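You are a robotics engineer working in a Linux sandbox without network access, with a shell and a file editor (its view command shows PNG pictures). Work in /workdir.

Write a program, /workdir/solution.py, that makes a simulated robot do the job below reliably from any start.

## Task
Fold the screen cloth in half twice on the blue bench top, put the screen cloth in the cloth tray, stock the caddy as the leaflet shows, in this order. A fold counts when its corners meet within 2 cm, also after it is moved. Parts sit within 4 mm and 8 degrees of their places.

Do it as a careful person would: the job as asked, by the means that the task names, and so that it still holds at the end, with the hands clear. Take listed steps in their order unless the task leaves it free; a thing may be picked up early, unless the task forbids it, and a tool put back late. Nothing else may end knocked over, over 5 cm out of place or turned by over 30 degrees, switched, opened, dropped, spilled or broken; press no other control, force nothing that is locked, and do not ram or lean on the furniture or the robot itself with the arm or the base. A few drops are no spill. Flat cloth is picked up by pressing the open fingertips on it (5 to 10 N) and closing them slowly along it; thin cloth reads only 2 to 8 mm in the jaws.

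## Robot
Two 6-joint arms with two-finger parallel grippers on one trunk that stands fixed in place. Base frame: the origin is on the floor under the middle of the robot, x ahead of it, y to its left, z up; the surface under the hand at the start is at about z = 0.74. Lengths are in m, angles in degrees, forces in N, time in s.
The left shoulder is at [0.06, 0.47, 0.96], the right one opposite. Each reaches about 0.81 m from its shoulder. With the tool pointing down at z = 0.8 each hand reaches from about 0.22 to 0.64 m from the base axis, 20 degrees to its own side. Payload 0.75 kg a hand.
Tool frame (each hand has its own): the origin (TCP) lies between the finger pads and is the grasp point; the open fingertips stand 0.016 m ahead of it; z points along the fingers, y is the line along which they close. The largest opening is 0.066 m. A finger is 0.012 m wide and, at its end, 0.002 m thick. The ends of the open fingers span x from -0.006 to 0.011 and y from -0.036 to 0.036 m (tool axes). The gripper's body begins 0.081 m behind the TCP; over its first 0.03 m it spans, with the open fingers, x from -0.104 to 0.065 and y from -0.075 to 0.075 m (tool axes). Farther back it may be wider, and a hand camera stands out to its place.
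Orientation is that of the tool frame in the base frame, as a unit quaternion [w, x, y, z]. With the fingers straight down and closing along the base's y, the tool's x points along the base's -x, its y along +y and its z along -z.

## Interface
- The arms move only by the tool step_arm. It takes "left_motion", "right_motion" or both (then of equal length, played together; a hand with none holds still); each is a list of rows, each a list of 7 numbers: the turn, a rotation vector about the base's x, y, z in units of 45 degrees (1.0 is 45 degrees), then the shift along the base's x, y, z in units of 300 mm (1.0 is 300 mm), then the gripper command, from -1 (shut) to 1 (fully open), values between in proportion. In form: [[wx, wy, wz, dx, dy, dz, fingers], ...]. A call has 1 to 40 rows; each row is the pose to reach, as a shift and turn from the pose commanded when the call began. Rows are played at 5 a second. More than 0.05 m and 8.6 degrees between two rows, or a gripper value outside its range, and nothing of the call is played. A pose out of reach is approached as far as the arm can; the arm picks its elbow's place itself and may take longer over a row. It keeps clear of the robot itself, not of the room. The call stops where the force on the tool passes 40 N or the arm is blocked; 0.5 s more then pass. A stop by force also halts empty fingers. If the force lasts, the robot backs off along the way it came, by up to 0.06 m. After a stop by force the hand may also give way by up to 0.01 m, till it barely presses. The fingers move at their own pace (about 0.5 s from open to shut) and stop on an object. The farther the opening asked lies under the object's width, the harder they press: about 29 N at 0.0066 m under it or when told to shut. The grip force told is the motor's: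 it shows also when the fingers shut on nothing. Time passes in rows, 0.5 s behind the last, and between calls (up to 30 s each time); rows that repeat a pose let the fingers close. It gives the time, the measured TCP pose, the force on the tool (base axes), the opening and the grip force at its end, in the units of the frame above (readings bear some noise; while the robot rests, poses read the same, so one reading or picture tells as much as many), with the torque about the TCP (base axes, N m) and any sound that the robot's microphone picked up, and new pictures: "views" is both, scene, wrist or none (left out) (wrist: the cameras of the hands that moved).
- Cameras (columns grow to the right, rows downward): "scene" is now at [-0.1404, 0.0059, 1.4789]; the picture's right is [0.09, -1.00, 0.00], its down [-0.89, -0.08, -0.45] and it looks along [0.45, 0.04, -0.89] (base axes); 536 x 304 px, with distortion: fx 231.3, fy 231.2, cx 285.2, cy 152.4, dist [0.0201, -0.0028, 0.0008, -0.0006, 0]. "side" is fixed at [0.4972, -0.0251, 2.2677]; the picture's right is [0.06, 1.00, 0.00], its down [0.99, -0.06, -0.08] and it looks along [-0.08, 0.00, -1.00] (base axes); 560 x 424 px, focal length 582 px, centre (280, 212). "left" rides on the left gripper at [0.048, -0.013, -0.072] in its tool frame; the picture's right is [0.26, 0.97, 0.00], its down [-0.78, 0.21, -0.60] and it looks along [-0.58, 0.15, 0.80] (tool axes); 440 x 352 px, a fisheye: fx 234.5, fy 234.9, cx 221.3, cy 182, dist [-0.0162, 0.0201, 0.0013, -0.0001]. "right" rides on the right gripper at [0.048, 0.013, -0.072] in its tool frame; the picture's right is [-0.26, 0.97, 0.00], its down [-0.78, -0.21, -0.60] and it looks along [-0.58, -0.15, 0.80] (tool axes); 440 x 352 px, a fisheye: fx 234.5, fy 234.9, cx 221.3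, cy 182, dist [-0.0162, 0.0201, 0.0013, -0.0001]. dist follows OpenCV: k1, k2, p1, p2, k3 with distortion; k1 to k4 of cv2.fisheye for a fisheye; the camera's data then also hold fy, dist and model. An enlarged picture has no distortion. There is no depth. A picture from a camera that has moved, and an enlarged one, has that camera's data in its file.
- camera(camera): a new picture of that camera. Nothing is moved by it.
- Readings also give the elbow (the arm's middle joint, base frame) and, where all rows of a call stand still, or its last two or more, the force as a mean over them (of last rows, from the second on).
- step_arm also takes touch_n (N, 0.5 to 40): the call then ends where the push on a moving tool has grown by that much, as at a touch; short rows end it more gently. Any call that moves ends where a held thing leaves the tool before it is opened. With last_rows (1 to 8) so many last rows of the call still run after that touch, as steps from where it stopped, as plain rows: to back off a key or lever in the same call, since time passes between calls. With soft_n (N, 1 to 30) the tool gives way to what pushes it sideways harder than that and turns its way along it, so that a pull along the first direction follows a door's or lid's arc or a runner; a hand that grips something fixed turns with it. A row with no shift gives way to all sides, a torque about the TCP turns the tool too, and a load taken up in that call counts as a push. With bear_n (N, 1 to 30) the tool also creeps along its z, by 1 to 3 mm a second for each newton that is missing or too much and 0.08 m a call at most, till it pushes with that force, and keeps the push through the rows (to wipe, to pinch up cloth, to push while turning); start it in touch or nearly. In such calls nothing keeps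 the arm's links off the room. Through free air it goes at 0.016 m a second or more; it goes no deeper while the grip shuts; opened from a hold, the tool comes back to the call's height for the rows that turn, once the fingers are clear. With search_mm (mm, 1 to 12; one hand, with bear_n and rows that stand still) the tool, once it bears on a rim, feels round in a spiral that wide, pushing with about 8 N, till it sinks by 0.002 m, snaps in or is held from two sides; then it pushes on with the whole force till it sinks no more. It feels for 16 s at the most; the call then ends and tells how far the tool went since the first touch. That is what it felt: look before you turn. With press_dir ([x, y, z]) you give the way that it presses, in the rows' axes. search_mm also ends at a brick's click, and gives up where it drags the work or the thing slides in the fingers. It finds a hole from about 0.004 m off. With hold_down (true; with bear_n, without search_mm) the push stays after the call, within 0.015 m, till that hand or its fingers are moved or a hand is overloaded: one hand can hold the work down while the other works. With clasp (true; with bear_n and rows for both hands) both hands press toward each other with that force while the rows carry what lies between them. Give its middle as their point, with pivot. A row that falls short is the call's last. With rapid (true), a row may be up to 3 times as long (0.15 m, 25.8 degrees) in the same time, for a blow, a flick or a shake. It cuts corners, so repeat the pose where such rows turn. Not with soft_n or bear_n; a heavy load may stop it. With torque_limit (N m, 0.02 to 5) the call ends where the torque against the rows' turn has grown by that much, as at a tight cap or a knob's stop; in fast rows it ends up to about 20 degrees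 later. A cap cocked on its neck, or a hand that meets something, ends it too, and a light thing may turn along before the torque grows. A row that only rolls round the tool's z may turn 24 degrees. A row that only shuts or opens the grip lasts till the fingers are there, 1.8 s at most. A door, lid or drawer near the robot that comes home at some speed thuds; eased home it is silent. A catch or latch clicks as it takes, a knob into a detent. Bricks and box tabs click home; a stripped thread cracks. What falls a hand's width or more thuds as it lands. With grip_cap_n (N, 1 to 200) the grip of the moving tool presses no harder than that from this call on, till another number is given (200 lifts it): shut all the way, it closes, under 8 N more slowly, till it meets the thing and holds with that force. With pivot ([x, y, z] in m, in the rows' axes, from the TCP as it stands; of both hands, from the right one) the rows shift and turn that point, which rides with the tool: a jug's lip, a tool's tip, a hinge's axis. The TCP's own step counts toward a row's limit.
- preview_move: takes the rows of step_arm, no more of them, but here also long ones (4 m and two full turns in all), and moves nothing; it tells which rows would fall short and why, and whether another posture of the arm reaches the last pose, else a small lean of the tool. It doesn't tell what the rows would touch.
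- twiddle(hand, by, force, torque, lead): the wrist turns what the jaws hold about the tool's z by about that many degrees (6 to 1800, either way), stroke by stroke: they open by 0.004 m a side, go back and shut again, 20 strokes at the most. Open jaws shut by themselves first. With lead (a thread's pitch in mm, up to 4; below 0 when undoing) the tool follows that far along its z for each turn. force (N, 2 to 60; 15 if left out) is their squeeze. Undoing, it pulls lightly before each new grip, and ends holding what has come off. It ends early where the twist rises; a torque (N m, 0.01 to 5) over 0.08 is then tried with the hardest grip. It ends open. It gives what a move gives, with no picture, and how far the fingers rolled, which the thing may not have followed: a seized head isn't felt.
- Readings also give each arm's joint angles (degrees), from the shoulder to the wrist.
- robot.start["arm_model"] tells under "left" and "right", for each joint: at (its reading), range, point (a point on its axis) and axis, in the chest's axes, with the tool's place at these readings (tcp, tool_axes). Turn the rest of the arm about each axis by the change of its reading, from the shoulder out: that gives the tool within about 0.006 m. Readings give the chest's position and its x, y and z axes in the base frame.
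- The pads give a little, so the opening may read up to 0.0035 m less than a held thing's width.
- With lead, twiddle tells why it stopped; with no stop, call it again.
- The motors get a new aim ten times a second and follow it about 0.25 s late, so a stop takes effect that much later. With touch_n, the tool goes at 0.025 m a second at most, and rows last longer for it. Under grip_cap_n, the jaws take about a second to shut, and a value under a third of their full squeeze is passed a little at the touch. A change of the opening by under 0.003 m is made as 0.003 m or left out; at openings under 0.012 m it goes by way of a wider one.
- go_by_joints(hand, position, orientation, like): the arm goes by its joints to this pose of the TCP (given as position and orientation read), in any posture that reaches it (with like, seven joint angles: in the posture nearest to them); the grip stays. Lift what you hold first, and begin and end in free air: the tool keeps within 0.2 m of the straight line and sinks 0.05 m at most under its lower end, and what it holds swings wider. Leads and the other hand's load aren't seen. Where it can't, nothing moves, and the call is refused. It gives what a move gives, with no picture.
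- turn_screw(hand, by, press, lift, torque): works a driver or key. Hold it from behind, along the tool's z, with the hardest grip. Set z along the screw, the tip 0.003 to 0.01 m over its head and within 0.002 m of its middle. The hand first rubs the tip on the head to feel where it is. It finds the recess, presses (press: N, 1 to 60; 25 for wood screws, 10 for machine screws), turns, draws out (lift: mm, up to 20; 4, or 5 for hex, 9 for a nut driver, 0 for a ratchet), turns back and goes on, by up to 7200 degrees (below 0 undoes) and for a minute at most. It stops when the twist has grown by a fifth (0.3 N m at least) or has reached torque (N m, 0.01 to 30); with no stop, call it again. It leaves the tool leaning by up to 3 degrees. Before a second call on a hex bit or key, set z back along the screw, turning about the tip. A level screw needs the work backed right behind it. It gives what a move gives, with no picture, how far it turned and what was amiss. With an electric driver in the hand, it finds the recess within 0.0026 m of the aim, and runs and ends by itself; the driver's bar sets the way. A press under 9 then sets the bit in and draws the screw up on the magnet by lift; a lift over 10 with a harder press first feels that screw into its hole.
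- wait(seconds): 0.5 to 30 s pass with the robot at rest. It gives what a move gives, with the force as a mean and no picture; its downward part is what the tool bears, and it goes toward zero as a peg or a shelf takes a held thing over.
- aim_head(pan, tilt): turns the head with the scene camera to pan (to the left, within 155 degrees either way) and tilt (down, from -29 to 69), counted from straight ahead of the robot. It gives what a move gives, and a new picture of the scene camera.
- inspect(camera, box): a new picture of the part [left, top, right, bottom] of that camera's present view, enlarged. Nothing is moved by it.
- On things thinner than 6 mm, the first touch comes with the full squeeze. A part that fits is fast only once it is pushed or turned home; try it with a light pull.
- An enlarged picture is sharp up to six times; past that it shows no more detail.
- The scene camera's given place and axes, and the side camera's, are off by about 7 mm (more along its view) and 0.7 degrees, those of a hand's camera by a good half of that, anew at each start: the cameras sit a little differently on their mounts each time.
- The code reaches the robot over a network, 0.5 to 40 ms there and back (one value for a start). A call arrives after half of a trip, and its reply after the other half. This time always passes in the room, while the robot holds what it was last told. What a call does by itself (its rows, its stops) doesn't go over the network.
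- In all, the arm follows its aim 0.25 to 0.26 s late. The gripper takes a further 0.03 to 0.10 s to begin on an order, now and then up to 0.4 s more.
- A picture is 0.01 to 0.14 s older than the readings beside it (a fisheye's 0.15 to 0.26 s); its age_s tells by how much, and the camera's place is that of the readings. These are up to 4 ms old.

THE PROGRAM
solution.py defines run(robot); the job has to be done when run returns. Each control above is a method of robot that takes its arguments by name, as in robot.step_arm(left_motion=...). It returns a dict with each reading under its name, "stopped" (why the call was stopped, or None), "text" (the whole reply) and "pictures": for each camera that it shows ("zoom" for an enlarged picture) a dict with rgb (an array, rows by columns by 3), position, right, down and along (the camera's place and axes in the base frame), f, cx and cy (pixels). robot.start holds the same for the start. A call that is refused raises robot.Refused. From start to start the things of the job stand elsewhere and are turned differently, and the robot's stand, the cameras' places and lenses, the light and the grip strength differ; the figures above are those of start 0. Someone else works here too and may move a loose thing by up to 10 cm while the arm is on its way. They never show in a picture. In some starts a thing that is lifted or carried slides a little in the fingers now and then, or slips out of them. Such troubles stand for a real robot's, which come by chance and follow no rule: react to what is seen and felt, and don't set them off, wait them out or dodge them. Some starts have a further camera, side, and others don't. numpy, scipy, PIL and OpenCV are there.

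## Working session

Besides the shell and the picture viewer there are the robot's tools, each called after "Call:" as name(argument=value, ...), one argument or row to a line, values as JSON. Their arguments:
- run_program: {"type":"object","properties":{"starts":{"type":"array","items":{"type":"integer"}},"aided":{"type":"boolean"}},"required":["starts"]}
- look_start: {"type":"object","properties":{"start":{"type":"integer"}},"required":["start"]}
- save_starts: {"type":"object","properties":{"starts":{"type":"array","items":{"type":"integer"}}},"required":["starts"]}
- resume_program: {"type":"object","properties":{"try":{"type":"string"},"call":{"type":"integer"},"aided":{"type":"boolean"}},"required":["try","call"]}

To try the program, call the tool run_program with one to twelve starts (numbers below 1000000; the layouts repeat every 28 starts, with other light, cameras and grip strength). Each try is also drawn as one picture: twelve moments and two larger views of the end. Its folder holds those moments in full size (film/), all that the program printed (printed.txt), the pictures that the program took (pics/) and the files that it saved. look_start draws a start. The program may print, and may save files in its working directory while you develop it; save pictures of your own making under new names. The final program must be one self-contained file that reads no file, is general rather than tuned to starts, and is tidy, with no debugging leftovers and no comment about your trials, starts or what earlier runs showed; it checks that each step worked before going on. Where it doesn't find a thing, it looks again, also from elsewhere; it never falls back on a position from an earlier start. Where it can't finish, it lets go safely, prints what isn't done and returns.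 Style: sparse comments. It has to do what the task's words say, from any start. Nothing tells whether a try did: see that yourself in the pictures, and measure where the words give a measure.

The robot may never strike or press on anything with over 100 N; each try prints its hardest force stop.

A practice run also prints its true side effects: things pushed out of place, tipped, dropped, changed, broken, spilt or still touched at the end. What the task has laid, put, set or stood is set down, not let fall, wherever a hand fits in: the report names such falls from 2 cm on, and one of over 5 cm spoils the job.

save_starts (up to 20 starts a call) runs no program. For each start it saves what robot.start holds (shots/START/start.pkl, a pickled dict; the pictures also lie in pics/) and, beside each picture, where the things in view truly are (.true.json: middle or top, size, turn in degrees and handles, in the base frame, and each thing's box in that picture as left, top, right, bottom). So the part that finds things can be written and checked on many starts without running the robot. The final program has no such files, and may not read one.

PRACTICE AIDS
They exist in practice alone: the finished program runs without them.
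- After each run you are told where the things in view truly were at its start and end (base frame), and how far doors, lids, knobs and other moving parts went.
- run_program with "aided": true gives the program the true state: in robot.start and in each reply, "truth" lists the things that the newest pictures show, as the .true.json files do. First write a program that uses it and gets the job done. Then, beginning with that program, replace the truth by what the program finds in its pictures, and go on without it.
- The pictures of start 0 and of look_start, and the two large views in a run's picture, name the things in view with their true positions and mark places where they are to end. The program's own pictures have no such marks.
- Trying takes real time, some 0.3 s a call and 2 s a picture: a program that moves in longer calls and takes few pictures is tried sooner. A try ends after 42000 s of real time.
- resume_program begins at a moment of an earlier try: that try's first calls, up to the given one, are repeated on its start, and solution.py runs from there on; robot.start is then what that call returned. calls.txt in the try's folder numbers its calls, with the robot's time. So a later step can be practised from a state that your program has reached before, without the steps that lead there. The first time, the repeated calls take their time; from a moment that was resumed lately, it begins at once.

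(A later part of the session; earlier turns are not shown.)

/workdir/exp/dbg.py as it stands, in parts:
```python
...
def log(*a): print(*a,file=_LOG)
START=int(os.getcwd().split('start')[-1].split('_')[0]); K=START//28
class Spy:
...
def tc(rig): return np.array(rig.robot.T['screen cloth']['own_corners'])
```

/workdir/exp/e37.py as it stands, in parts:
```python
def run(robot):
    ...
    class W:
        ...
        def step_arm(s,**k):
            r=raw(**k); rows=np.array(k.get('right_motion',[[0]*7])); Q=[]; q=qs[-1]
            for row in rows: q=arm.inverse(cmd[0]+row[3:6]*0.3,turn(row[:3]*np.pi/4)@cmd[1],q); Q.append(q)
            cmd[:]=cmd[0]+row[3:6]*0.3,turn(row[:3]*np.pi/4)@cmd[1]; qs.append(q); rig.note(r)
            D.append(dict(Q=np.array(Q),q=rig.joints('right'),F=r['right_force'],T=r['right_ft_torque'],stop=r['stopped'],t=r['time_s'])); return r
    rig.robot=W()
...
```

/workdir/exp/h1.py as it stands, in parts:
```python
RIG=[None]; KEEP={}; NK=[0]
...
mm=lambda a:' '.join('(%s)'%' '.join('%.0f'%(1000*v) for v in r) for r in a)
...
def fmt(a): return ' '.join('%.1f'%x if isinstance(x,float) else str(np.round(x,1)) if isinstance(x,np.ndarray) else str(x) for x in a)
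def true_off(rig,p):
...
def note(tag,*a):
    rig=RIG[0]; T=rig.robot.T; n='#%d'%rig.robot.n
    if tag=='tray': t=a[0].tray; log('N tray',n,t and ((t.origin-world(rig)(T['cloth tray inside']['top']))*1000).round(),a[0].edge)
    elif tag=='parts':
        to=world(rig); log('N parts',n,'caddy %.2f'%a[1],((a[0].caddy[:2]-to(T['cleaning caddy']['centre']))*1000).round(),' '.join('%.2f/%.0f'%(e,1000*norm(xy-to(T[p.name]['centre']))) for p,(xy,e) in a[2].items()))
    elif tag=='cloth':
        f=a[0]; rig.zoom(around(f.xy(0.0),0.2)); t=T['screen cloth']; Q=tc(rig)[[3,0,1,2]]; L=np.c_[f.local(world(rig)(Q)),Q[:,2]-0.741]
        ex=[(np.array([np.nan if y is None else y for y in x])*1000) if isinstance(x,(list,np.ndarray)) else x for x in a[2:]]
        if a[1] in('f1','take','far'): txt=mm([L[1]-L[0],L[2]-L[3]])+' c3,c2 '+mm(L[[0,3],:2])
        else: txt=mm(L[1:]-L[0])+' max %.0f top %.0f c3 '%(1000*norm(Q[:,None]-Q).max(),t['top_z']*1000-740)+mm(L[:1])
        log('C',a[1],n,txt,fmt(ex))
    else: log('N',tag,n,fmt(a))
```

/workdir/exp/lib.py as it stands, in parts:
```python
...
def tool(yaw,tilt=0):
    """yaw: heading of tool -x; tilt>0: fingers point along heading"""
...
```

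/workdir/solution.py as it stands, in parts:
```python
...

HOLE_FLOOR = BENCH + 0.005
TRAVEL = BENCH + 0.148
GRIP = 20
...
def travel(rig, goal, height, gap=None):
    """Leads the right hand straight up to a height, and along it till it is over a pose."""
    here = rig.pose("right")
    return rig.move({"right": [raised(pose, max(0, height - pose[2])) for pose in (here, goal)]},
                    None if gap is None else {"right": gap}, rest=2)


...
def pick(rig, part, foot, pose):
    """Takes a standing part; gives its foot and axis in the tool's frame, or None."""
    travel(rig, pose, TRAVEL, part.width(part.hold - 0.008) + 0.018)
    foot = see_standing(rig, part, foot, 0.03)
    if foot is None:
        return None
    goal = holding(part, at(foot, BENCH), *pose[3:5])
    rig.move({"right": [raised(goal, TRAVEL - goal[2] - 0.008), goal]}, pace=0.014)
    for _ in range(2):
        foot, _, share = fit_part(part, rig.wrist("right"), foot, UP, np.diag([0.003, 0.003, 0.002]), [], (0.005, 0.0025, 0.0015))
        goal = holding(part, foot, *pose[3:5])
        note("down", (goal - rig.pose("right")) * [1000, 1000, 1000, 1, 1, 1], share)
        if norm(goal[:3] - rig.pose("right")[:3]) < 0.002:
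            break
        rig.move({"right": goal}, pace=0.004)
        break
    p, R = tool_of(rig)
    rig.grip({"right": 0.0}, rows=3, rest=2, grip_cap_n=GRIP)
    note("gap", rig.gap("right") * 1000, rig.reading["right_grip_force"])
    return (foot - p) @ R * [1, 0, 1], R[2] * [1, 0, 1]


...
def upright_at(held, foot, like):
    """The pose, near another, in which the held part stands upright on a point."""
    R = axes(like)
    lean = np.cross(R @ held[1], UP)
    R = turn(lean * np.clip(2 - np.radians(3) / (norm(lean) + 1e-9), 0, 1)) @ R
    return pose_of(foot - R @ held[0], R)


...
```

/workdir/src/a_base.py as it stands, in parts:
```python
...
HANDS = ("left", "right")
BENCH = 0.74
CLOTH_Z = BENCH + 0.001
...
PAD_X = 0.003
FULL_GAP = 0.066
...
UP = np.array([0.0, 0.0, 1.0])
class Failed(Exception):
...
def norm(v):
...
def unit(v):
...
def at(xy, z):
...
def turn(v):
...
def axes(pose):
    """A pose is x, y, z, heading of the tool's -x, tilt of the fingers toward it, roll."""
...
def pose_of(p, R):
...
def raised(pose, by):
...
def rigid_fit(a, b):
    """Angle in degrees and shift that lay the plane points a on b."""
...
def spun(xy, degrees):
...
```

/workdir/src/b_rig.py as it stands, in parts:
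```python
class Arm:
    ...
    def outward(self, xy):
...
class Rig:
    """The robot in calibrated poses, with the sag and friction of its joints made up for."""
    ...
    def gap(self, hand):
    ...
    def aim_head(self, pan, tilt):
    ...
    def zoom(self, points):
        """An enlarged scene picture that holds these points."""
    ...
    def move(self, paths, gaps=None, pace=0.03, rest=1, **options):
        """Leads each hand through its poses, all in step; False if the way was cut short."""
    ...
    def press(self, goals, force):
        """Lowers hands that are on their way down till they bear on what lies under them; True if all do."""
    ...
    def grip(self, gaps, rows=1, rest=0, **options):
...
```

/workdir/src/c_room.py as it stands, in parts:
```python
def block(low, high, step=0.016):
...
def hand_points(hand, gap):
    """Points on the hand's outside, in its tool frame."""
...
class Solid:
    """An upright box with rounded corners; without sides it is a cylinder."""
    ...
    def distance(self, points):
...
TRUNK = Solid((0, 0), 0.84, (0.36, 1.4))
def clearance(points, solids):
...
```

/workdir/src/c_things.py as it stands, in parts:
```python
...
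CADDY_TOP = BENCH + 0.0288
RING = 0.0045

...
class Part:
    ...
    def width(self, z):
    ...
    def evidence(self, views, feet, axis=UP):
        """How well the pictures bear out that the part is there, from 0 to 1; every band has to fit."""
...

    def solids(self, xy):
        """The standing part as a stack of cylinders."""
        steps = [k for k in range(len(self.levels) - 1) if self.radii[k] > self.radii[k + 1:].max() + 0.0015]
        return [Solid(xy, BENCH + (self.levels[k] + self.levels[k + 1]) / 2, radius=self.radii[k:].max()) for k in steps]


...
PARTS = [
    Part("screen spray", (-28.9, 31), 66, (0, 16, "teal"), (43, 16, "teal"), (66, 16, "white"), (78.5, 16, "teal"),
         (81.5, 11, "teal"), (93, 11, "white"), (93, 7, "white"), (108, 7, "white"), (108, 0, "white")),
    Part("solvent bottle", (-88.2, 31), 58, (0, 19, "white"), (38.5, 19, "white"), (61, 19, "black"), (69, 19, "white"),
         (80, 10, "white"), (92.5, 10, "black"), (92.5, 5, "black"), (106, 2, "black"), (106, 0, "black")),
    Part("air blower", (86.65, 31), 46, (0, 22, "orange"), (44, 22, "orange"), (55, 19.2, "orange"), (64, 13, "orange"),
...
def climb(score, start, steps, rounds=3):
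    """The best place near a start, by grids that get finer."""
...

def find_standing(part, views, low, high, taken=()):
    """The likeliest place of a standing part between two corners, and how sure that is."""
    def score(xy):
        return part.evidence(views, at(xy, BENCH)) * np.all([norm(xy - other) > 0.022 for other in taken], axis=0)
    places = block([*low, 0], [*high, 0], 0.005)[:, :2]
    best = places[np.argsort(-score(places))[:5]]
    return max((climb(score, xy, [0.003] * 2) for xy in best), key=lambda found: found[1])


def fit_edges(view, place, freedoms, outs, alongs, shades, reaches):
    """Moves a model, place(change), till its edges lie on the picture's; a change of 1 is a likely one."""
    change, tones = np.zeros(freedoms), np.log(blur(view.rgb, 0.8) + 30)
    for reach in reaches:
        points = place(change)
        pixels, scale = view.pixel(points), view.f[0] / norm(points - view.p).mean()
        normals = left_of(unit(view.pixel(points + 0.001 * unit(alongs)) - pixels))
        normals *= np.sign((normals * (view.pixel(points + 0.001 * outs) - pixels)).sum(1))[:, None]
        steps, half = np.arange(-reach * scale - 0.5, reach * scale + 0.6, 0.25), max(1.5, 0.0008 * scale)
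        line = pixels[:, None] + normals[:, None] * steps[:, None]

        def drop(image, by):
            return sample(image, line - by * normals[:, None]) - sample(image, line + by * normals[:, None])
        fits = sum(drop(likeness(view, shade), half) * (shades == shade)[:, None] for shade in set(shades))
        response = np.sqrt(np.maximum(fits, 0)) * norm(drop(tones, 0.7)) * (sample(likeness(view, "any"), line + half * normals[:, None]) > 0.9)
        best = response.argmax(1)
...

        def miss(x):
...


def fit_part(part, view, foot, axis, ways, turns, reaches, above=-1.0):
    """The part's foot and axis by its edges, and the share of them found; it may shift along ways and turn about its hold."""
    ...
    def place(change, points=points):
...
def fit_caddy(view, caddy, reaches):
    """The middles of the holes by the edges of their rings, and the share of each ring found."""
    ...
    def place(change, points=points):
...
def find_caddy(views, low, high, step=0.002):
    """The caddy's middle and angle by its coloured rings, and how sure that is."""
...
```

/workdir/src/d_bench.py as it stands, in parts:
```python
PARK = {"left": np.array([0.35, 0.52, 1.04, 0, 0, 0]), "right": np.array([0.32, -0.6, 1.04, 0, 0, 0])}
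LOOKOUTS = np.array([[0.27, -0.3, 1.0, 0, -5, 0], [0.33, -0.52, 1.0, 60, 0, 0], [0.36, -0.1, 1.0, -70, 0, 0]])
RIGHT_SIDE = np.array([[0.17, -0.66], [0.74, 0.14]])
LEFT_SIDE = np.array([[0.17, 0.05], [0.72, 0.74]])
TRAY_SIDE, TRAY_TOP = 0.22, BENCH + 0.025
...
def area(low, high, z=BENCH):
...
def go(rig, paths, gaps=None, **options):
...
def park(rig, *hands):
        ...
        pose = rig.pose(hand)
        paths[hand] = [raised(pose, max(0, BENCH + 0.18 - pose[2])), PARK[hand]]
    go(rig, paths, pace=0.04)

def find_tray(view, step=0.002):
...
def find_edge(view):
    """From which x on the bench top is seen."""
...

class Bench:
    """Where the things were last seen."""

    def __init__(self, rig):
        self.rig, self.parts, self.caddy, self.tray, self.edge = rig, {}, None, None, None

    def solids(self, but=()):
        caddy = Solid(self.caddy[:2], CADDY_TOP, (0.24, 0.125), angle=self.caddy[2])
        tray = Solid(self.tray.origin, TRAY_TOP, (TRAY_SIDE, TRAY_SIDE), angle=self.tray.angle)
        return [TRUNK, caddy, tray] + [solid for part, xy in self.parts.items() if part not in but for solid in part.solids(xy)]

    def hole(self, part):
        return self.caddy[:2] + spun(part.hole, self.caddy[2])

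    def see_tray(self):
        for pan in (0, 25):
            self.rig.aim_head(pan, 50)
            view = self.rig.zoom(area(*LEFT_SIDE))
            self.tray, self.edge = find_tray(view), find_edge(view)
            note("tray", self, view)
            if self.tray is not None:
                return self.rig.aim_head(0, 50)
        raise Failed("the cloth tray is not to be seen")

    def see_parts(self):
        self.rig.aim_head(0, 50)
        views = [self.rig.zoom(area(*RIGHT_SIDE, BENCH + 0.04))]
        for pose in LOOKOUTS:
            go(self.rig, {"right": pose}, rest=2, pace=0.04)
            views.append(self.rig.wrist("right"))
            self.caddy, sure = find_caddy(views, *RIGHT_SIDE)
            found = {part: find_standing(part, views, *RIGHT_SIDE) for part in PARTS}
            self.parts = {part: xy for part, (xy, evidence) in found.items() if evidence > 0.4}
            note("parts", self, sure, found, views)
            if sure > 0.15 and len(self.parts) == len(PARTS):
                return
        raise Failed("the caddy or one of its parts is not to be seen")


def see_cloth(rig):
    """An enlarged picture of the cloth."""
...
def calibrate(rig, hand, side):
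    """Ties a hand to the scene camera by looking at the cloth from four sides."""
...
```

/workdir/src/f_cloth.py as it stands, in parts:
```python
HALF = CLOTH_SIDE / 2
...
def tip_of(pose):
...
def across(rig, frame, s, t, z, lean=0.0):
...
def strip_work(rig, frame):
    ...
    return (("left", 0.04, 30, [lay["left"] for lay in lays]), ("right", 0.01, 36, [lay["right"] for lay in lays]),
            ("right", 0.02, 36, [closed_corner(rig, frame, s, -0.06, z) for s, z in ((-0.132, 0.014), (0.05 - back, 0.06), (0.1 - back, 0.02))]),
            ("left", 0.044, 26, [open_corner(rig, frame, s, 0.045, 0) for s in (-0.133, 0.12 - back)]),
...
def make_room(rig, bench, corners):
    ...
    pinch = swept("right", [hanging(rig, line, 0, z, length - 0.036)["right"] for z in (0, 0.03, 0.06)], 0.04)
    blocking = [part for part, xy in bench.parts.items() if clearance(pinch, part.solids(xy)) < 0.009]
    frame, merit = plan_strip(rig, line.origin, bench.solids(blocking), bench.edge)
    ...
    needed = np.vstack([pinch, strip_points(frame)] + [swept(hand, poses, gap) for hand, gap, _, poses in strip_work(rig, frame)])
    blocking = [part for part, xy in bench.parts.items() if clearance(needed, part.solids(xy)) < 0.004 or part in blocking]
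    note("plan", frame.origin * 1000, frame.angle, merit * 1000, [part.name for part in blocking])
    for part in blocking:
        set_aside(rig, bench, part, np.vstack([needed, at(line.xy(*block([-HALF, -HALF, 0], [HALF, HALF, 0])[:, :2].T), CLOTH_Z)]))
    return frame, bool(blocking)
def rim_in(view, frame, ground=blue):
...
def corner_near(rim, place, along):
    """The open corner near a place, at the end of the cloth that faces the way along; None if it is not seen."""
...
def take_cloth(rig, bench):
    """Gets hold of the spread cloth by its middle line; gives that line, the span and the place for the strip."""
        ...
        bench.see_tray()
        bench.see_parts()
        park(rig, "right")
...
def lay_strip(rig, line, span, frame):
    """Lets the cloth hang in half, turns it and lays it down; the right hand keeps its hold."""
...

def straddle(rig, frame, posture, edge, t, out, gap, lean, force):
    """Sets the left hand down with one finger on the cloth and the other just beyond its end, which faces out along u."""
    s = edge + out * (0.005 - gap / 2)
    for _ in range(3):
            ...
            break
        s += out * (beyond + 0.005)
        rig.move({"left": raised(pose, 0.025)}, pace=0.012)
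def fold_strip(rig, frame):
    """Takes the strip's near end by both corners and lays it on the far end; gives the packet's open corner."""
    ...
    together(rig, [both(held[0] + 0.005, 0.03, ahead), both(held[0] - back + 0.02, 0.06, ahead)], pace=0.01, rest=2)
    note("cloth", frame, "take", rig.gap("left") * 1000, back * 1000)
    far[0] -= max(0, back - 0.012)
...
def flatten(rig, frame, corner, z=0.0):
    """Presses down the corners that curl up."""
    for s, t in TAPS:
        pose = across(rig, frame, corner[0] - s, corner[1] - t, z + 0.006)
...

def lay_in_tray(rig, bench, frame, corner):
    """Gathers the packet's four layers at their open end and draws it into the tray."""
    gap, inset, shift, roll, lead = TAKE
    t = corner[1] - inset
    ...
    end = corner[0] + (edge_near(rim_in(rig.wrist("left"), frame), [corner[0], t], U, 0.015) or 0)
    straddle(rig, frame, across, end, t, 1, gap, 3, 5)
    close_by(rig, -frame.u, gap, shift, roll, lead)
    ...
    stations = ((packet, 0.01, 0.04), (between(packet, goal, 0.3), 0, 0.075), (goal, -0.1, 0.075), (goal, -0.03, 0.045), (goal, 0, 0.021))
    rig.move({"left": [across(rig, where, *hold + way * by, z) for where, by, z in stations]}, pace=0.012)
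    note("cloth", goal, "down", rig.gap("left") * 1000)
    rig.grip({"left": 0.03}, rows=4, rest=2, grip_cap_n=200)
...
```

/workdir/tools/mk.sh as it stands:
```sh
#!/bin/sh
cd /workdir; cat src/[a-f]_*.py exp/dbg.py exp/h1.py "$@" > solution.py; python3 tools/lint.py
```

```bash
cd /workdir && grep -h "N gap" runs/047_*/log.txt | awk '{printf "%s ",$3} NR%8==0{print ""}'
python - <<'E'
def sub(f,a,b,n=1):
    s=open(f).read(); assert s.count(a)>=1,(f,a); open(f,'w').write(s.replace(a,b) if n==0 else s.replace(a,b,n))
def between(f,a,b,new):
    s=open(f).read(); i=s.index(a); j=s.index(b,i) if b else len(s); open(f,'w').write(s[:i]+new+s[j:])
sub('src/c_things.py','''    def solids(self, xy):''','''    def opening(self, play):
        return self.width(self.hold - 0.008) + play

    def solids(self, foot):''')
sub('src/c_things.py','Solid(xy, BENCH + (self.levels[k]','Solid(foot, foot[2] + (self.levels[k]')
between('src/c_things.py','def find_standing','def fit_edges','''def find_standing(part, views, low, high, solids=()):
    """The likeliest foot of a standing part between two corners and beside some solids, and how sure that is."""
    def score(xy):
        return part.evidence(views, at(xy, BENCH))
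    places = block([*low, BENCH], [*high, BENCH], 0.005)
    for solid in solids:
        places = places[solid.distance(places + 0.02 * UP) > 0.005]
    best = places[np.argsort(-score(places))[:5], :2]
    xy, sure = max((climb(score, xy, [0.003] * 2) for xy in best), key=lambda found: found[1])
    return at(xy, BENCH), sure


''')
sub('src/c_things.py','RING = 0.0045','HOLE_FLOOR = BENCH + 0.005\nRING = 0.0045')
between('src/d_bench.py','class Bench','def see_cloth','''class Bench:
    """Where the things were last seen; parts holds the feet of those that stand on the bench."""

    def __init__(self, rig):
        self.rig, self.parts, self.seated, self.caddy, self.tray, self.edge = rig, {}, [], None, None, None

    def hole(self, part):
        return at(self.caddy[:2] + spun(part.hole, self.caddy[2]), HOLE_FLOOR)

    def solids(self, but=()):
        caddy = Solid(self.caddy[:2], CADDY_TOP, (0.24, 0.125), angle=self.caddy[2])
        tray = Solid(self.tray.origin, TRAY_TOP, (TRAY_SIDE, TRAY_SIDE), angle=self.tray.angle)
        feet = [(part, foot) for part, foot in self.parts.items() if part not in but] + [(part, self.hole(part)) for part in self.seated]
        return [TRUNK, caddy, tray] + [solid for part, foot in feet for solid in part.solids(foot)]

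    def see_tray(self):
        for pan in (0, 25):
            self.rig.aim_head(pan, 50)
            view = self.rig.zoom(area(*LEFT_SIDE))
            self.tray, self.edge = find_tray(view), find_edge(view)
            note("tray", self, view)
            if self.tray is not None:
                return self.rig.aim_head(0, 50)
        raise Failed("the cloth tray is not to be seen")

    def survey(self, held=None):
        """Finds the caddy and the standing parts, from more sides as long as one is missing."""
        park(self.rig, "right")
        self.rig.aim_head(0, 50)
        views, wanted = [self.rig.zoom(area(*RIGHT_SIDE, BENCH + 0.04))], [part for part in PARTS if part not in self.seated + [held]]
        for pose in LOOKOUTS:
            go(self.rig, {"right": pose}, rest=2, pace=0.04)
            views.append(self.rig.wrist("right"))
            self.caddy, sure = find_caddy(views, *RIGHT_SIDE)
            found = {part: find_standing(part, views, *RIGHT_SIDE, self.solids(PARTS)) for part in wanted}
            self.parts = {part: foot for part, (foot, evidence) in found.items() if evidence > 0.4}
            note("parts", self, sure, found, views)
            if sure > 0.1 - 0.008 * len(self.seated) and len(self.parts) == len(wanted):
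                return

    def is_disturbed(self, view):
        """Whether a hand camera sees a standing part away from its place."""
        found = [(find_standing(part, [view], foot[:2] - 0.11, foot[:2] + 0.11, self.solids(PARTS)), foot) for part, foot in self.parts.items()]
        note("others", " ".join("%.2f/%.0f" % (sure, 1000 * norm(now - foot)) for (now, sure), foot in found))
        return any(sure > 0.6 and norm(now - foot) > 0.03 for (now, sure), foot in found)


''')
sub('src/d_bench.py','BENCH + 0.18 - pose[2]','BENCH + 0.21 - pose[2]')
sub('src/f_cloth.py','bench.see_parts()','bench.survey()')
sub('src/f_cloth.py','for part, xy in bench.parts.items() if clearance(pinch, part.solids(xy))','for part, foot in bench.parts.items() if clearance(pinch, part.solids(foot))')
sub('src/f_cloth.py','for part, xy in bench.parts.items() if clearance(needed, part.solids(xy))','for part, foot in bench.parts.items() if clearance(needed, part.solids(foot))')
E
cat > src/e_parts.py <<'E'


TRAVEL = BENCH + 0.148
GRIP = 20
TILTS, HEADINGS = np.meshgrid(np.arange(-15, 46, 5.0), np.arange(-160, 161, 10.0), indexing="ij")


def holding(part, foot, heading, tilt):
    return np.r_[foot + UP * part.hold - axes([0, 0, 0, heading, tilt, 0])[:, 0] * PAD_X, heading, tilt, 0]


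def postures(bench, part, foot, play):
    """For each tilt, the best pose for holding a standing part, and its merit: its clearance, less tolls."""
    arm = bench.rig.arms["right"]
    angles = np.c_[arm.outward(foot) + HEADINGS.ravel(), -TILTS.ravel()]
    R = Rotation.from_euler("ZY", angles, degrees=True).as_matrix() * [-1, 1, -1]
    tcp = foot + UP * part.hold - R[..., 0] * PAD_X
    points = tcp[:, None] + hand_points("right", part.opening(play)) @ R.transpose(0, 2, 1)
    room = np.full(len(R), 0.012)
    for solid in bench.solids([part]) + [Solid((0, 0), BENCH, (9, 9)), Solid(arm.shoulder, 1.1, radius=0.1)]:
        if solid.distance(at(foot, BENCH)) < 0.16:
            room = np.minimum(room, solid.distance(points).min(1))
    wrist = tcp - R[..., 2] * arm.hand_length - arm.shoulder
    far = np.maximum(norm(wrist), norm(wrist + UP * 0.11)) - (Arm.REACH - 0.004)
    near = 0.17 - norm(wrist[:, :2])
    droop = np.arctan2(wrist[:, 2], norm(wrist[:, :2])) - np.arccos(np.minimum(norm(wrist) / 0.605, 1))
    straight = (at(unit(wrist[:, :2]) * np.cos(droop)[:, None], np.sin(droop)) * R[..., 2]).sum(1) - 0.93
    toll = 2 * np.maximum(0, np.max([far, near, 0.3 * straight], axis=0))
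    merit = (room - toll).reshape(TILTS.shape) - 3e-6 * TILTS ** 2 - 1.2e-7 * HEADINGS ** 2
    return [holding(part, foot, arm.outward(foot) + HEADINGS[0, k], tilt) for k, tilt in zip(merit.argmax(1), TILTS[:, 0])], merit.max(1)


def travel(rig, goal, height, gaps=None):
    """Leads the right hand straight up to a height, and along it till it is over a pose."""
    go(rig, {"right": [raised(pose, max(0, height - pose[2])) for pose in (rig.pose("right"), goal)]}, gaps, rest=2)


def release(rig, gap):
    rig.grip({"right": gap}, rows=2, rest=1, grip_cap_n=200)
    pose = rig.pose("right")
    go(rig, {"right": raised(pose, max(0.005, TRAVEL - pose[2]))}, pace=0.015, rest=2)


def free_spot(bench, part, near, needed=None):
    """A place to stand a part, near a point and clear of the needed points."""
    spots = block([max(bench.edge + 0.04, 0.27), -0.56, BENCH], [0.58, -0.05, BENCH], 0.015)
    room = [solid.distance(spots) for solid in bench.solids([part])] + [np.full(len(spots), 0.07)]
    if needed is not None:
        room.append(cKDTree(needed[needed[:, 2] < BENCH + part.height + 0.02, :2]).query(spots[:, :2])[0] - 0.01)
    return spots[(np.min(room, axis=0) - 0.03 * norm(spots - near)).argmax()]


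class Errand:
    """Taking a part somewhere with the right hand; once it is held, foot and axis place it in the tool's frame."""

    def __init__(self, bench, part):
        self.rig, self.bench, self.part = bench.rig, bench, part
        self.foot = self.axis = self.row = None

    def holds(self):
        return self.foot is not None and self.rig.gap("right") > 0.6 * self.part.opening(0)

    def look(self):
        if not self.holds():
            raise Failed(f"the {self.part.name} slipped out of the hand")
        return self.rig.wrist("right")

    def pick(self, goal):
        rig, part = self.rig, self.part
        if part not in self.bench.parts:
            raise Failed(f"the {part.name} is not to be seen standing")
        near = self.bench.parts[part]
        (poses, here), (_, there) = postures(self.bench, part, near, 0.018), postures(self.bench, part, goal, 0.008)
        self.row = (np.minimum(here, there) + 0.3 * (here + there)).argmax()
        pose = poses[self.row]
        note("---", part.name, pose[3:5], here[self.row] * 1000, there[self.row] * 1000)
        travel(rig, pose, TRAVEL, {"right": part.opening(0.018)})
        view = rig.wrist("right")
        foot, sure = find_standing(part, [view], near[:2] - 0.03, near[:2] + 0.03)
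        note("stand", part, (foot - near) * 1000, sure)
        if sure < 0.4 or norm(foot - near) > 0.025 or self.bench.is_disturbed(view):
            raise Failed(f"the {part.name} or its neighbours do not stay in place")
        foot = at(fit_standing(part, view, foot)[0], BENCH)
        pose = holding(part, foot, *pose[3:5])
        go(rig, {"right": [raised(pose, TRAVEL - pose[2] - 0.008), pose]}, pace=0.014)
        foot, share = fit_standing(part, rig.wrist("right"), foot)
        pose = holding(part, foot, *pose[3:5])
        note("down", part, (pose - rig.pose("right"))[:3] * 1000, share)
        if share < 0.2:
            raise Failed(f"the {part.name} is not between the fingers")
        if norm(pose[:3] - rig.pose("right")[:3]) > 0.002:
            go(rig, {"right": pose}, pace=0.004)
        pose = rig.pose("right")
        self.foot, self.axis = (foot - pose[:3]) @ axes(pose) * [1, 0, 1], unit(axes(pose)[2] * [1, 0, 1])
        rig.grip({"right": 0.0}, rows=3, rest=2, grip_cap_n=GRIP)
        note("gap", rig.gap("right") * 1000, rig.reading["right_grip_force"])
        del self.bench.parts[part]

    def seen(self, view, slide=0.0, swing=0.0, above=-1.0):
        """The held part's foot and axis by its edges, and the share of them found; the search may begin slid and swung."""
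        p, R = view.tool
        axis = turn([0, np.radians(swing), 0]) @ self.axis
        foot = self.foot + self.axis * self.part.hold - axis * (self.part.hold + slide)
        foot, axis, share = fit_part(self.part, view, p + R @ foot, R @ axis, R.T * [[0.002], [0.001], [0.0015]],
                                     R.T[:2] * np.radians([[1.0], [2.0]]), (0.004, 0.002, 0.0012), above)
        return (foot - p) @ R, axis @ R, share

    def has_slid(self, view):
        foot, _, share = self.seen(view, above=0.02)
        note("slid", self.part, (foot - self.foot) * 1000, share)
        return norm(foot - self.foot) > 0.003

    def bring(self, goal):
        """Carries the part over a point and sees how it sits in the hand; gives the pose to leave it in, and the picture."""
        poses, merits = postures(self.bench, self.part, goal, 0.008)
        if merits[self.row] < -0.006:
            raise Failed(f"there is no room to leave the {self.part.name}")
        travel(self.rig, poses[self.row], BENCH + 0.125 + self.part.hold)
        view = self.look()
        fits = [self.seen(view, slide, swing) for slide in (0, 0.005, 0.01) for swing in (0, -6, 6)]
        best = max(fits, key=lambda fit: fit[2] + 0.1 * (fit is fits[0]))
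        note("held", self.part, (best[0] - self.foot) * 1000, np.degrees(view.tool[1] @ best[1])[:2], " ".join("%.0f" % (100 * f[2]) for f in fits))
        self.foot, self.axis, _ = best
        return poses[self.row], view

    def upright(self, foot, like):
        """The pose, near another, in which the held part stands upright on a point."""
        R = axes(like)
        lean = np.cross(R @ self.axis, UP)
        R = turn(lean * np.clip(2 - np.radians(3) / (norm(lean) + 1e-9), 0, 1)) @ R
        return pose_of(foot - R @ self.foot, R)

    def see_hole(self, view, reaches):
        """The middle of the part's ring; None if the caddy is not in its place."""
        holes, shares = fit_caddy(view, self.bench.caddy, reaches)
        note("rings", shares * 100)
        if np.sort(shares)[-3] < 0.15:
            return None
        angle, shift = rigid_fit(np.array([part.hole for part in PARTS]), holes[:, :2])
        self.bench.caddy = np.r_[shift, angle]
        return holes[PARTS.index(self.part)]

    def enter(self, hole, like):
        """Lines the part up and dips it into its hole; gives the pose reached, or None if something was amiss."""
        rig = self.rig
        go(rig, {"right": [self.upright(hole + UP * height, like) for height in (max(0.03, rig.pose("right")[2] - like[2] - 0.045), 0.01)]}, pace=0.015)
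        for height in (0.007, 0.006, None):
            view = self.look()
            hole = self.see_hole(view, (0.004, 0.002, 0.0015))
            if hole is None or self.has_slid(view):
                return None
            off = view.tool[0] + view.tool[1] @ self.foot - hole
            note("over", self.part, off * 1000)
            if norm(off[:2]) < 0.001 or height is None:
                break
            go(rig, {"right": self.upright(hole + UP * height, like)}, pace=0.015)
        pose = self.upright(hole - UP * 0.006, like)
        arrived = rig.move({"right": pose}, pace=0.004) and rig.pose("right")[2] < pose[2] + 0.0025
        note("in", self.part, (rig.pose("right") - pose)[:3] * 1000, rig.reading["right_force"])
        return pose if arrived and not self.has_slid(self.look()) else None

    def insert(self):
        rig, bench, part = self.rig, self.bench, self.part
        self.pick(bench.hole(part))
        for _ in range(5):
            like, view = self.bring(bench.hole(part))
            hole = self.see_hole(view, (0.008, 0.004, 0.002, 0.0015))
            pose = None if hole is None else self.enter(hole, like)
            if hole is None:
                bench.survey(part)
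            elif pose is not None:
                go(rig, {"right": raised(pose, -0.0165)}, pace=0.006)
                note("seat", part, (rig.pose("right") - raised(pose, -0.0165))[:3] * 1000, rig.reading["right_force"])
                self.foot = None
                release(rig, part.opening(0.008))
                view = rig.wrist("right")
                self.see_hole(view, (0.004, 0.002, 0.0015))
                foot, _, share = fit_part(part, view, bench.hole(part), UP, np.diag([0.001, 0.001, 0.003]), [], (0.004, 0.002, 0.0015), 0.03)
                note("left", part, (foot - bench.hole(part)) * 1000, share, part.evidence([view], bench.hole(part)))
                return bench.seated.append(part)
        raise Failed(f"the {part.name} does not go into its hole")

    def set_down(self, spot):
        pose = self.upright(spot, self.bring(spot)[0])
        go(self.rig, {"right": [raised(pose, 0.03), raised(pose, 0.006)]}, pace=0.015)
        self.rig.press({"right": pose}, 3)
        self.foot, self.bench.parts[self.part] = None, spot
        release(self.rig, self.part.opening(0.012))

    def set_aside(self, needed):
        spot = free_spot(self.bench, self.part, self.bench.parts.get(self.part, PARK["right"][:3]), needed)
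        self.pick(spot)
        self.set_down(spot)

    def persist(self, work, *details):
        """Does the work; where it goes wrong, the hand is freed and it begins again with a new look."""
        for last in (False, False, False, True):
            try:
                return work(self, *details)
            except Failed as trouble:
                note("trouble", self.part, trouble)
                if self.holds():
                    self.set_down(free_spot(self.bench, self.part, self.rig.pose("right")[:3]))
                self.foot = None
                release(self.rig, self.part.opening(0.018))
                if last:
                    raise trouble
                self.bench.survey()
E
cat >> src/c_things.py <<'E'


def fit_standing(part, view, foot):
    foot, _, share = fit_part(part, view, foot, UP, np.diag([0.004, 0.004, 0.002]), [], (0.005, 0.0025, 0.0015))
    return foot, share
E
cat > src/g_run.py <<'E'


def let_go(rig):
    """Lowers what the hands still hold till it rests, opens them and takes them away."""
    for hand in HANDS:
        if rig.arms[hand].order < 0.005 < 5 * rig.gap(hand):
            pose = rig.pose(hand)
            rig.move({hand: raised(pose, min(0, BENCH + 0.03 - pose[2]))}, pace=0.005, touch_n=8)
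    rig.grip({hand: max(0.03, min(FULL_GAP, rig.gap(hand) + 0.01)) for hand in HANDS}, rows=3, rest=1, grip_cap_n=200)
    for hand in HANDS:
        pose = rig.pose(hand)
        rig.move({hand: [raised(pose, max(0, BENCH + 0.21 - pose[2])), PARK[hand]]})


def do_cloth(rig, bench, undone):
    line, span, frame = take_cloth(rig, bench)
    lay_strip(rig, line, span, frame)
    corner = fold_strip(rig, frame)
    note("cloth", frame, "f2")
    flatten(rig, frame, corner)
    undone.pop(0)
    lay_in_tray(rig, bench, frame, corner)
    park(rig, "left")
    undone.pop(0)


def run(robot):
    rig = Rig(robot)
    bench = Bench(rig)
    undone = ["folding the cloth", "putting it in the tray"] + ["stocking the " + part.name for part in PARTS]
    try:
        park(rig, *HANDS)
        for hand, side in (("right", -1), ("left", 1)):
            calibrate(rig, hand, side)
        bench.see_tray()
        bench.survey()
        park(rig, "right")
        do_cloth(rig, bench, undone)
        bench.survey()
        for part in PARTS:
            Errand(bench, part).persist(Errand.insert)
            undone.pop(0)
        park(rig, "right")
    except (Failed, robot.Refused) as trouble:
        note("FAILED", trouble)
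        print(f"Stopped: {trouble}. Not done: {', '.join(undone)}.")
        let_go(rig)
E
python - <<'E'
def sub(f,a,b,n=1):
    s=open(f).read(); assert s.count(a)>=1,(f,a); open(f,'w').write(s.replace(a,b) if n==0 else s.replace(a,b,n))
def between(f,a,b,new):
    s=open(f).read(); i=s.index(a); j=s.index(b,i) if b else len(s); open(f,'w').write(s[:i]+new+s[j:])
f='src/f_cloth.py'
sub(f,"        set_aside(rig, bench, part, np.vstack([needed, at(line.xy(*block([-HALF, -HALF, 0], [HALF, HALF, 0])[:, :2].T), CLOTH_Z)]))",
"        Errand(bench, part).persist(Errand.set_aside, np.vstack([needed, at(line.xy(*block([-HALF, -HALF, 0], [HALF, HALF, 0])[:, :2].T), CLOTH_Z)]))")
sub(f,"def straddle(rig, frame, posture, edge, t, out, gap, lean, force):","def straddle(rig, frame, posture, edge, t, out, gap, lean, force, outside=0.005):")
sub(f,"s = edge + out * (0.005 - gap / 2)","s = edge + out * (outside - gap / 2)")
sub(f,"s += out * (beyond + 0.005)","s += out * (beyond + outside)")
sub(f,"(0.05 - back, 0.06), (0.1 - back, 0.02))","(0.05 - back, 0.06), (0.11 - back, 0.02))")
between(f,"    for s, t in TAPS:","def lay_in_tray",'''    def finger(s, height):
        return across(rig, frame, corner[0] - s, corner[1] - TAP[1], z + height)
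    go(rig, {"left": finger(0.028, 0.05)}, {"left": 0.0})
    go(rig, {"left": [finger(0.028, 0.028), finger(0.026, 0.014), finger(TAP[0], 0.011)]}, pace=0.006)
    note("sweep", (rig.pose("left") - finger(TAP[0], 0.011))[:3] * 1000)
    rig.press({"left": finger(TAP[0], 0.005)}, 4)
    note("pressed", (tip_of(rig.pose("left"))[2] - BENCH - z) * 1000)
    go(rig, {"left": raised(rig.pose("left"), 0.05)}, pace=0.012)
    note("cloth", frame, "tap")


''')
sub(f,"gap, inset, shift, roll, lead = TAKE","gap, inset, shift, roll, lead, lean, outside = TAKE")
sub(f,"straddle(rig, frame, across, end, t, 1, gap, 3, 5)","straddle(rig, frame, across, end, t, 1, gap, lean, 5, outside)")
sub(f,'''    rig.move({"left": [across(rig, where, *hold + way * by, z) for where, by, z in stations]}, pace=0.012)
''','''    poses = [across(rig, where, *hold + way * by, z) for where, by, z in stations]
    rig.move({"left": poses[0]}, pace=0.012, rest=2)
    seen = corner_near(rim_in(rig.wrist("left"), frame), corner, U)
    note("cloth", frame, "lift", rig.gap("left") * 1000, seen)
    rig.move({"left": poses[1:]}, pace=0.012)
''')
sub(f,'''    note("cloth", frame, "take", rig.gap("left") * 1000, back * 1000)''','''    note("look", "left")
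    note("cloth", frame, "take", rig.gap("left") * 1000, back * 1000)''')
f='exp/h1.py'
sub(f,"norm(xy-to(T[p.name]['centre']))","norm(xy[:2]-to(T[p.name]['centre']))")
sub(f,"    else: log('N',tag,n,fmt(a))","""    elif tag=='look': rig.wrist(a[0])
    elif tag=='FAILED': log('FAILED',n,*a)
    elif a and isinstance(a[0],Part): log('P',tag,n,fmt([('%.2f'%x if isinstance(x,float) else x) for x in a[1:]]),true_off(rig,a[0]) if tag in('over','left','trouble','slid','held') else '')
    else: log('N',tag,n,fmt(a))""")
open(f,'a').write('''_run=run
_ri=Rig.__init__
def _init(self,robot): _ri(self,robot); RIG[0]=self
Rig.__init__=_init
def run(robot):
    _run(Spy(robot)); rig=RIG[0]; rig.aim_head(0,50); rig.zoom(area((0.2,-0.6),(0.7,0.6))); T=rig.robot.T; Q=tc(rig); tr=T['cloth tray inside']['top']
    log('R cloth max %.0f xy %.0f off %s'%(1000*norm(Q[:,None]-Q).max(),1000*norm((Q[:,None]-Q)[...,:2]).max(),mm([np.array(T['screen cloth']['centre'])-tr])),'| parts',*['ok' if norm(T[p.name]['centre'][:2]-spun(p.hole,T['cleaning caddy']['yaw'])-T['cleaning caddy']['centre'][:2])<0.004 and T[p.name]['tilt']<8 and abs(T[p.name]['foot_top_z'][0]-0.745)<0.003 else true_off(rig,p) for p in PARTS])
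''')
sub('tools/mk.sh','[a-f]','[a-g]')
E
cat > exp/e41.py <<'E'
SIDEWAYS=-0.001; TAP=(0.009,0.012)
TAKE,SLANT=[((0.066,0.028,0.032,2,0.01,3.8,0.003),0.7),((0.047,0.026,0.02,1,0.002,4.8,0.005),0.7)][START%2]
E
tools/mk.sh exp/e41.py; cat tools/mk.sh
```

```text
30.70 36.20 36.60 27.80 33.80 25.30 19.80 24.80 
30.00 35.90 35.90 27.70 33.50 25.00 19.90 24.60 
30.40 35.60 35.60 27.40 33.70 25.70 18.50 24.80 
29.90 35.70 36.10 27.80 33.80 26.20 19.80 24.80 
#!/bin/sh
cd /workdir; cat src/[a-g]_*.py exp/dbg.py exp/h1.py "$@" > solution.py; python3 tools/lint.py
```

```bash
cd /workdir && ls -la src exp/e41.py solution.py && tools/mk.sh exp/e41.py && wc -l solution.py && ls runs | tail -3
```

```text
-rw-r--r-- 1 agent agent   143 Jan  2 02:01 exp/e41.py
-rw-r--r-- 1 agent agent 83535 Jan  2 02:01 solution.py

src:
total 104
drwxr-xr-x  2 agent agent  4096 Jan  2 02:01 .
drwxr-xr-x 11 agent agent  4096 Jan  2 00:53 ..
-rw-r--r--  1 agent agent  5185 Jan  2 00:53 a_base.py
-rw-r--r--  1 agent agent 14387 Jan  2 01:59 b_rig.py
-rw-r--r--  1 agent agent  2337 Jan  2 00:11 c_room.py
-rw-r--r--  1 agent agent  5885 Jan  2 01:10 c_see.py
-rw-r--r--  1 agent agent 14432 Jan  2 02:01 c_things.py
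-rw-r--r--  1 agent agent  7252 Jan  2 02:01 d_bench.py
-rw-r--r--  1 agent agent 11084 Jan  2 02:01 e_parts.py
-rw-r--r--  1 agent agent 16720 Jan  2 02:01 f_cloth.py
-rw-r--r--  1 agent agent  1644 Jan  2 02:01 g_run.py
1666 solution.py
049_start67
049_start68
049_start69
```

Call:
run_program(
  starts=[70,71,72,73],
  aided=true,
)

```text
start 70: the program ran to its end; ended at 651 s after 356 calls; force stops 0; side effects: none; picture: runs/050_start70/film.png
truly, at the start (base frame, m): screen cloth middle [0.368, 0.153, 0.741], its own corners [[0.193, 0.272, 0.741], [0.248, -0.021, 0.741], [0.541, 0.039, 0.742], [0.486, 0.322, 0.741]], 100% lying open; blue bench top top [0.535, 0.125, 0.74], turned -90.0 degrees; cloth tray inside top [0.385, 0.46, 0.744], turned -90.0 degrees; cleaning caddy middle [0.511, -0.208, 0.754], turned -101.0 degrees; solvent bottle middle [0.384, -0.248, 0.793], turned -149.0 degrees; screen spray middle [0.277, -0.182, 0.794], turned -45.0 degrees; finger cot tube middle [0.344, -0.182, 0.775], turned 98.0 degrees; air blower middle [0.362, -0.045, 0.794], turned 105.0 degrees; swab tube middle [0.209, -0.012, 0.783], turned 150.0 degrees; lens brush middle [0.224, -0.096, 0.78], turned -2.0 degrees; inspection torch middle [0.318, -0.275, 0.782], turned 176.0 degrees; sticker tub middle [0.383, -0.396, 0.769], turned -143.0 degrees
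truly, at the end (base frame, m): screen cloth middle [0.38, 0.458, 0.753], its own corners [[0.314, 0.523, 0.745], [0.309, 0.528, 0.745], [0.31, 0.526, 0.751], [0.33, 0.523, 0.745]], 24% lying open; blue bench top top [0.535, 0.125, 0.74], turned -90.0 degrees; cloth tray inside top [0.385, 0.46, 0.744], turned -90.0 degrees; cleaning caddy middle [0.511, -0.208, 0.754], turned -101.0 degrees; solvent bottle middle [0.304, -0.443, 0.793], turned 135.0 degrees; screen spray middle [0.546, -0.185, 0.799], turned -67.0 degrees; finger cot tube middle [0.344, -0.182, 0.775], turned 98.0 degrees; air blower middle [0.272, -0.353, 0.794], turned 76.0 degrees; swab tube middle [0.209, -0.012, 0.783], turned 150.0 degrees; lens brush middle [0.224, -0.096, 0.78], turned -2.0 degrees; inspection torch middle [0.318, -0.275, 0.782], turned 176.0 degrees; sticker tub middle [0.383, -0.396, 0.769], turned -143.0 degrees; cloth tray middle [0.385, 0.46, 0.752], turned -90.0 degrees; red lead middle [0.342, -0.815, 0.742]; red power plug middle [0.49, -0.78, 0.745], turned -90.0 degrees; red usb plug middle [0.488, -0.85, 0.744], turned -90.0 degrees
Stopped: the solvent bottle does not go into its hole. Not done: stocking the solvent bottle, stocking the air blower, stocking the finger cot tube, stocking the sticker tub, stocking the inspection torch, stocking the lens brush, stocking the swab tube.

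start 71: the program ran to its end; ended at 421 s after 283 calls; force stops 0; side effects: none; picture: runs/050_start71/film.png
truly, at the start (base frame, m): screen cloth middle [0.467, 0.057, 0.741], its own corners [[0.309, 0.198, 0.741], [0.325, -0.1, 0.741], [0.623, -0.079, 0.742], [0.606, 0.209, 0.741]], 100% lying open; blue bench top top [0.585, 0.025, 0.74], turned -90.0 degrees; cloth tray inside top [0.435, 0.36, 0.744], turned -90.0 degrees; cleaning caddy middle [0.585, -0.282, 0.754], turned -89.0 degrees; solvent bottle middle [0.546, -0.467, 0.793], turned 120.0 degrees; screen spray middle [0.347, -0.14, 0.794], turned -118.0 degrees; finger cot tube middle [0.433, -0.196, 0.775], turned -109.0 degrees; air blower middle [0.339, -0.456, 0.794], turned -77.0 degrees; swab tube middle [0.383, -0.323, 0.783], turned 75.0 degrees; lens brush middle [0.282, -0.282, 0.78], turned -89.0 degrees; inspection torch middle [0.331, -0.317, 0.782], turned 164.0 degrees; sticker tub middle [0.282, -0.205, 0.769], turned 43.0 degrees; cloth tray middle [0.435, 0.36, 0.752], turned -90.0 degrees; leaflet middle [0.766, -0.265, 0.873], turned -90.0 degrees
truly, at the end (base frame, m): screen cloth middle [0.432, 0.345, 0.756], its own corners [[0.364, 0.428, 0.745], [0.355, 0.441, 0.749], [0.355, 0.438, 0.753], [0.499, 0.249, 0.741]], 32% lying open; blue bench top top [0.585, 0.025, 0.74], turned -90.0 degrees; cloth tray inside top [0.435, 0.36, 0.744], turned -90.0 degrees; cleaning caddy middle [0.585, -0.282, 0.754], turned -89.0 degrees; solvent bottle middle [0.614, -0.195, 0.798], turned 116.0 degrees; screen spray middle [0.616, -0.253, 0.799], turned -145.0 degrees; finger cot tube middle [0.617, -0.307, 0.78], turned -89.0 degrees; air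 blower middle [0.616, -0.368, 0.799], turned -70.0 degrees; swab tube middle [0.551, -0.194, 0.788], turned 80.0 degrees; lens brush middle [0.551, -0.254, 0.785], turned -55.0 degrees; inspection torch middle [0.552, -0.306, 0.787], turned 153.0 degrees; sticker tub middle [0.552, -0.369, 0.774], turned 3.0 degrees; cloth tray middle [0.435, 0.36, 0.752], turned -90.0 degrees; red lead middle [0.392, -0.915, 0.742]

start 72: the program ran to its end; ended at 390 s after 255 calls; force stops 0; side effects: none; picture: runs/050_start72/film.png
truly, at the start (base frame, m): screen cloth middle [0.413, 0.089, 0.741], its own corners [[0.252, 0.225, 0.741], [0.276, -0.071, 0.741], [0.573, -0.042, 0.742], [0.548, 0.245, 0.741]], 100% lying open; blue bench top top [0.585, 0.075, 0.74], turned -90.0 degrees; cloth tray inside top [0.435, 0.41, 0.744], turned -90.0 degrees; cleaning caddy middle [0.533, -0.369, 0.754], turned 97.0 degrees; solvent bottle middle [0.293, -0.338, 0.793], turned -163.0 degrees; screen spray middle [0.26, -0.239, 0.794], turned -27.0 degrees; finger cot tube middle [0.279, -0.181, 0.775], turned -73.0 degrees; air blower middle [0.379, -0.098, 0.794], turned 19.0 degrees; swab tube middle [0.403, -0.449, 0.783], turned -125.0 degrees; lens brush middle [0.349, -0.46, 0.78], turned -29.0 degrees; inspection torch middle [0.447, -0.131, 0.782], turned 4.0 degrees; sticker tub middle [0.381, -0.336, 0.769], turned -53.0 degrees; leaflet middle [0.752, -0.184, 0.873], turned -83.0 degrees
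truly, at the end (base frame, m): screen cloth middle [0.423, 0.396, 0.751], its own corners [[0.363, 0.466, 0.745], [0.362, 0.475, 0.751], [0.357, 0.473, 0.753], [0.357, 0.456, 0.745]], 25% lying open; blue bench top top [0.585, 0.075, 0.74], turned -90.0 degrees; cloth tray inside top [0.435, 0.41, 0.744], turned -90.0 degrees; cleaning caddy middle [0.533, -0.369, 0.754], turned 97.0 degrees; solvent bottle middle [0.513, -0.46, 0.798], turned 120.0 degrees; screen spray middle [0.507, -0.401, 0.799], turned -67.0 degrees; finger cot tube middle [0.5, -0.346, 0.78], turned -60.0 degrees; air blower middle [0.494, -0.288, 0.799], turned 23.0 degrees; swab tube middle [0.576, -0.452, 0.788], turned -126.0 degrees; lens brush middle [0.57, -0.393, 0.785], turned -93.0 degrees; inspection torch middle [0.563, -0.34, 0.787], turned -22.0 degrees; sticker tub middle [0.557, -0.28, 0.774], turned -54.0 degrees; cloth tray middle [0.435, 0.41, 0.752], turned -90.0 degrees; red lead middle [0.392, -0.865, 0.742]; red power plug middle [0.54, -0.83, 0.745], turned -90.0 degrees

start 73: the program ran to its end; ended at 380 s after 244 calls; force stops 0; side effects: none; picture: runs/050_start73/film.png
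truly, at the start (base frame, m): screen cloth middle [0.397, 0.068, 0.741], its own corners [[0.251, 0.221, 0.741], [0.243, -0.077, 0.741], [0.542, -0.08, 0.742], [0.548, 0.209, 0.741]], 100% lying open; blue bench top top [0.535, 0.025, 0.74], turned -90.0 degrees; cloth tray inside top [0.385, 0.36, 0.744], turned -90.0 degrees; cleaning caddy middle [0.518, -0.411, 0.754], turned -89.0 degrees; solvent bottle middle [0.387, -0.519, 0.793], turned 156.0 degrees; screen spray middle [0.293, -0.296, 0.794], turned 68.0 degrees; finger cot tube middle [0.39, -0.396, 0.775], turned -9.0 degrees; air blower middle [0.233, -0.199, 0.794], turned 111.0 degrees; swab tube middle [0.442, -0.143, 0.783], turned 63.0 degrees; lens brush middle [0.293, -0.406, 0.78], turned -78.0 degrees; inspection torch middle [0.352, -0.225, 0.782], turned -46.0 degrees; sticker tub middle [0.233, -0.339, 0.769], turned -1.0 degrees; cloth tray middle [0.385, 0.36, 0.752], turned -90.0 degrees
truly, at the end (base frame, m): screen cloth middle [0.387, 0.348, 0.756], its own corners [[0.312, 0.425, 0.745], [0.308, 0.442, 0.751], [0.304, 0.437, 0.755], [0.464, 0.248, 0.741]], 32% lying open; blue bench top top [0.535, 0.025, 0.74], turned -90.0 degrees; cloth tray inside top [0.385, 0.36, 0.744], turned -90.0 degrees; cleaning caddy middle [0.518, -0.411, 0.754], turned -89.0 degrees; solvent bottle middle [0.547, -0.322, 0.798], turned -134.0 degrees; screen spray middle [0.548, -0.382, 0.799], turned 41.0 degrees; finger cot tube middle [0.55, -0.435, 0.78], turned 33.0 degrees; air blower middle [0.552, -0.495, 0.799], turned 102.0 degrees; swab tube middle [0.483, -0.323, 0.788], turned 52.0 degrees; lens brush middle [0.484, -0.382, 0.785], turned -22.0 degrees; inspection torch middle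 [0.485, -0.437, 0.787], turned -81.0 degrees; sticker tub middle [0.486, -0.497, 0.774], turned -13.0 degrees; cloth tray middle [0.385, 0.36, 0.752], turned -90.0 degrees; red lead middle [0.342, -0.915, 0.742]; red power plug middle [0.49, -0.88, 0.745], turned -90.0 degrees
```

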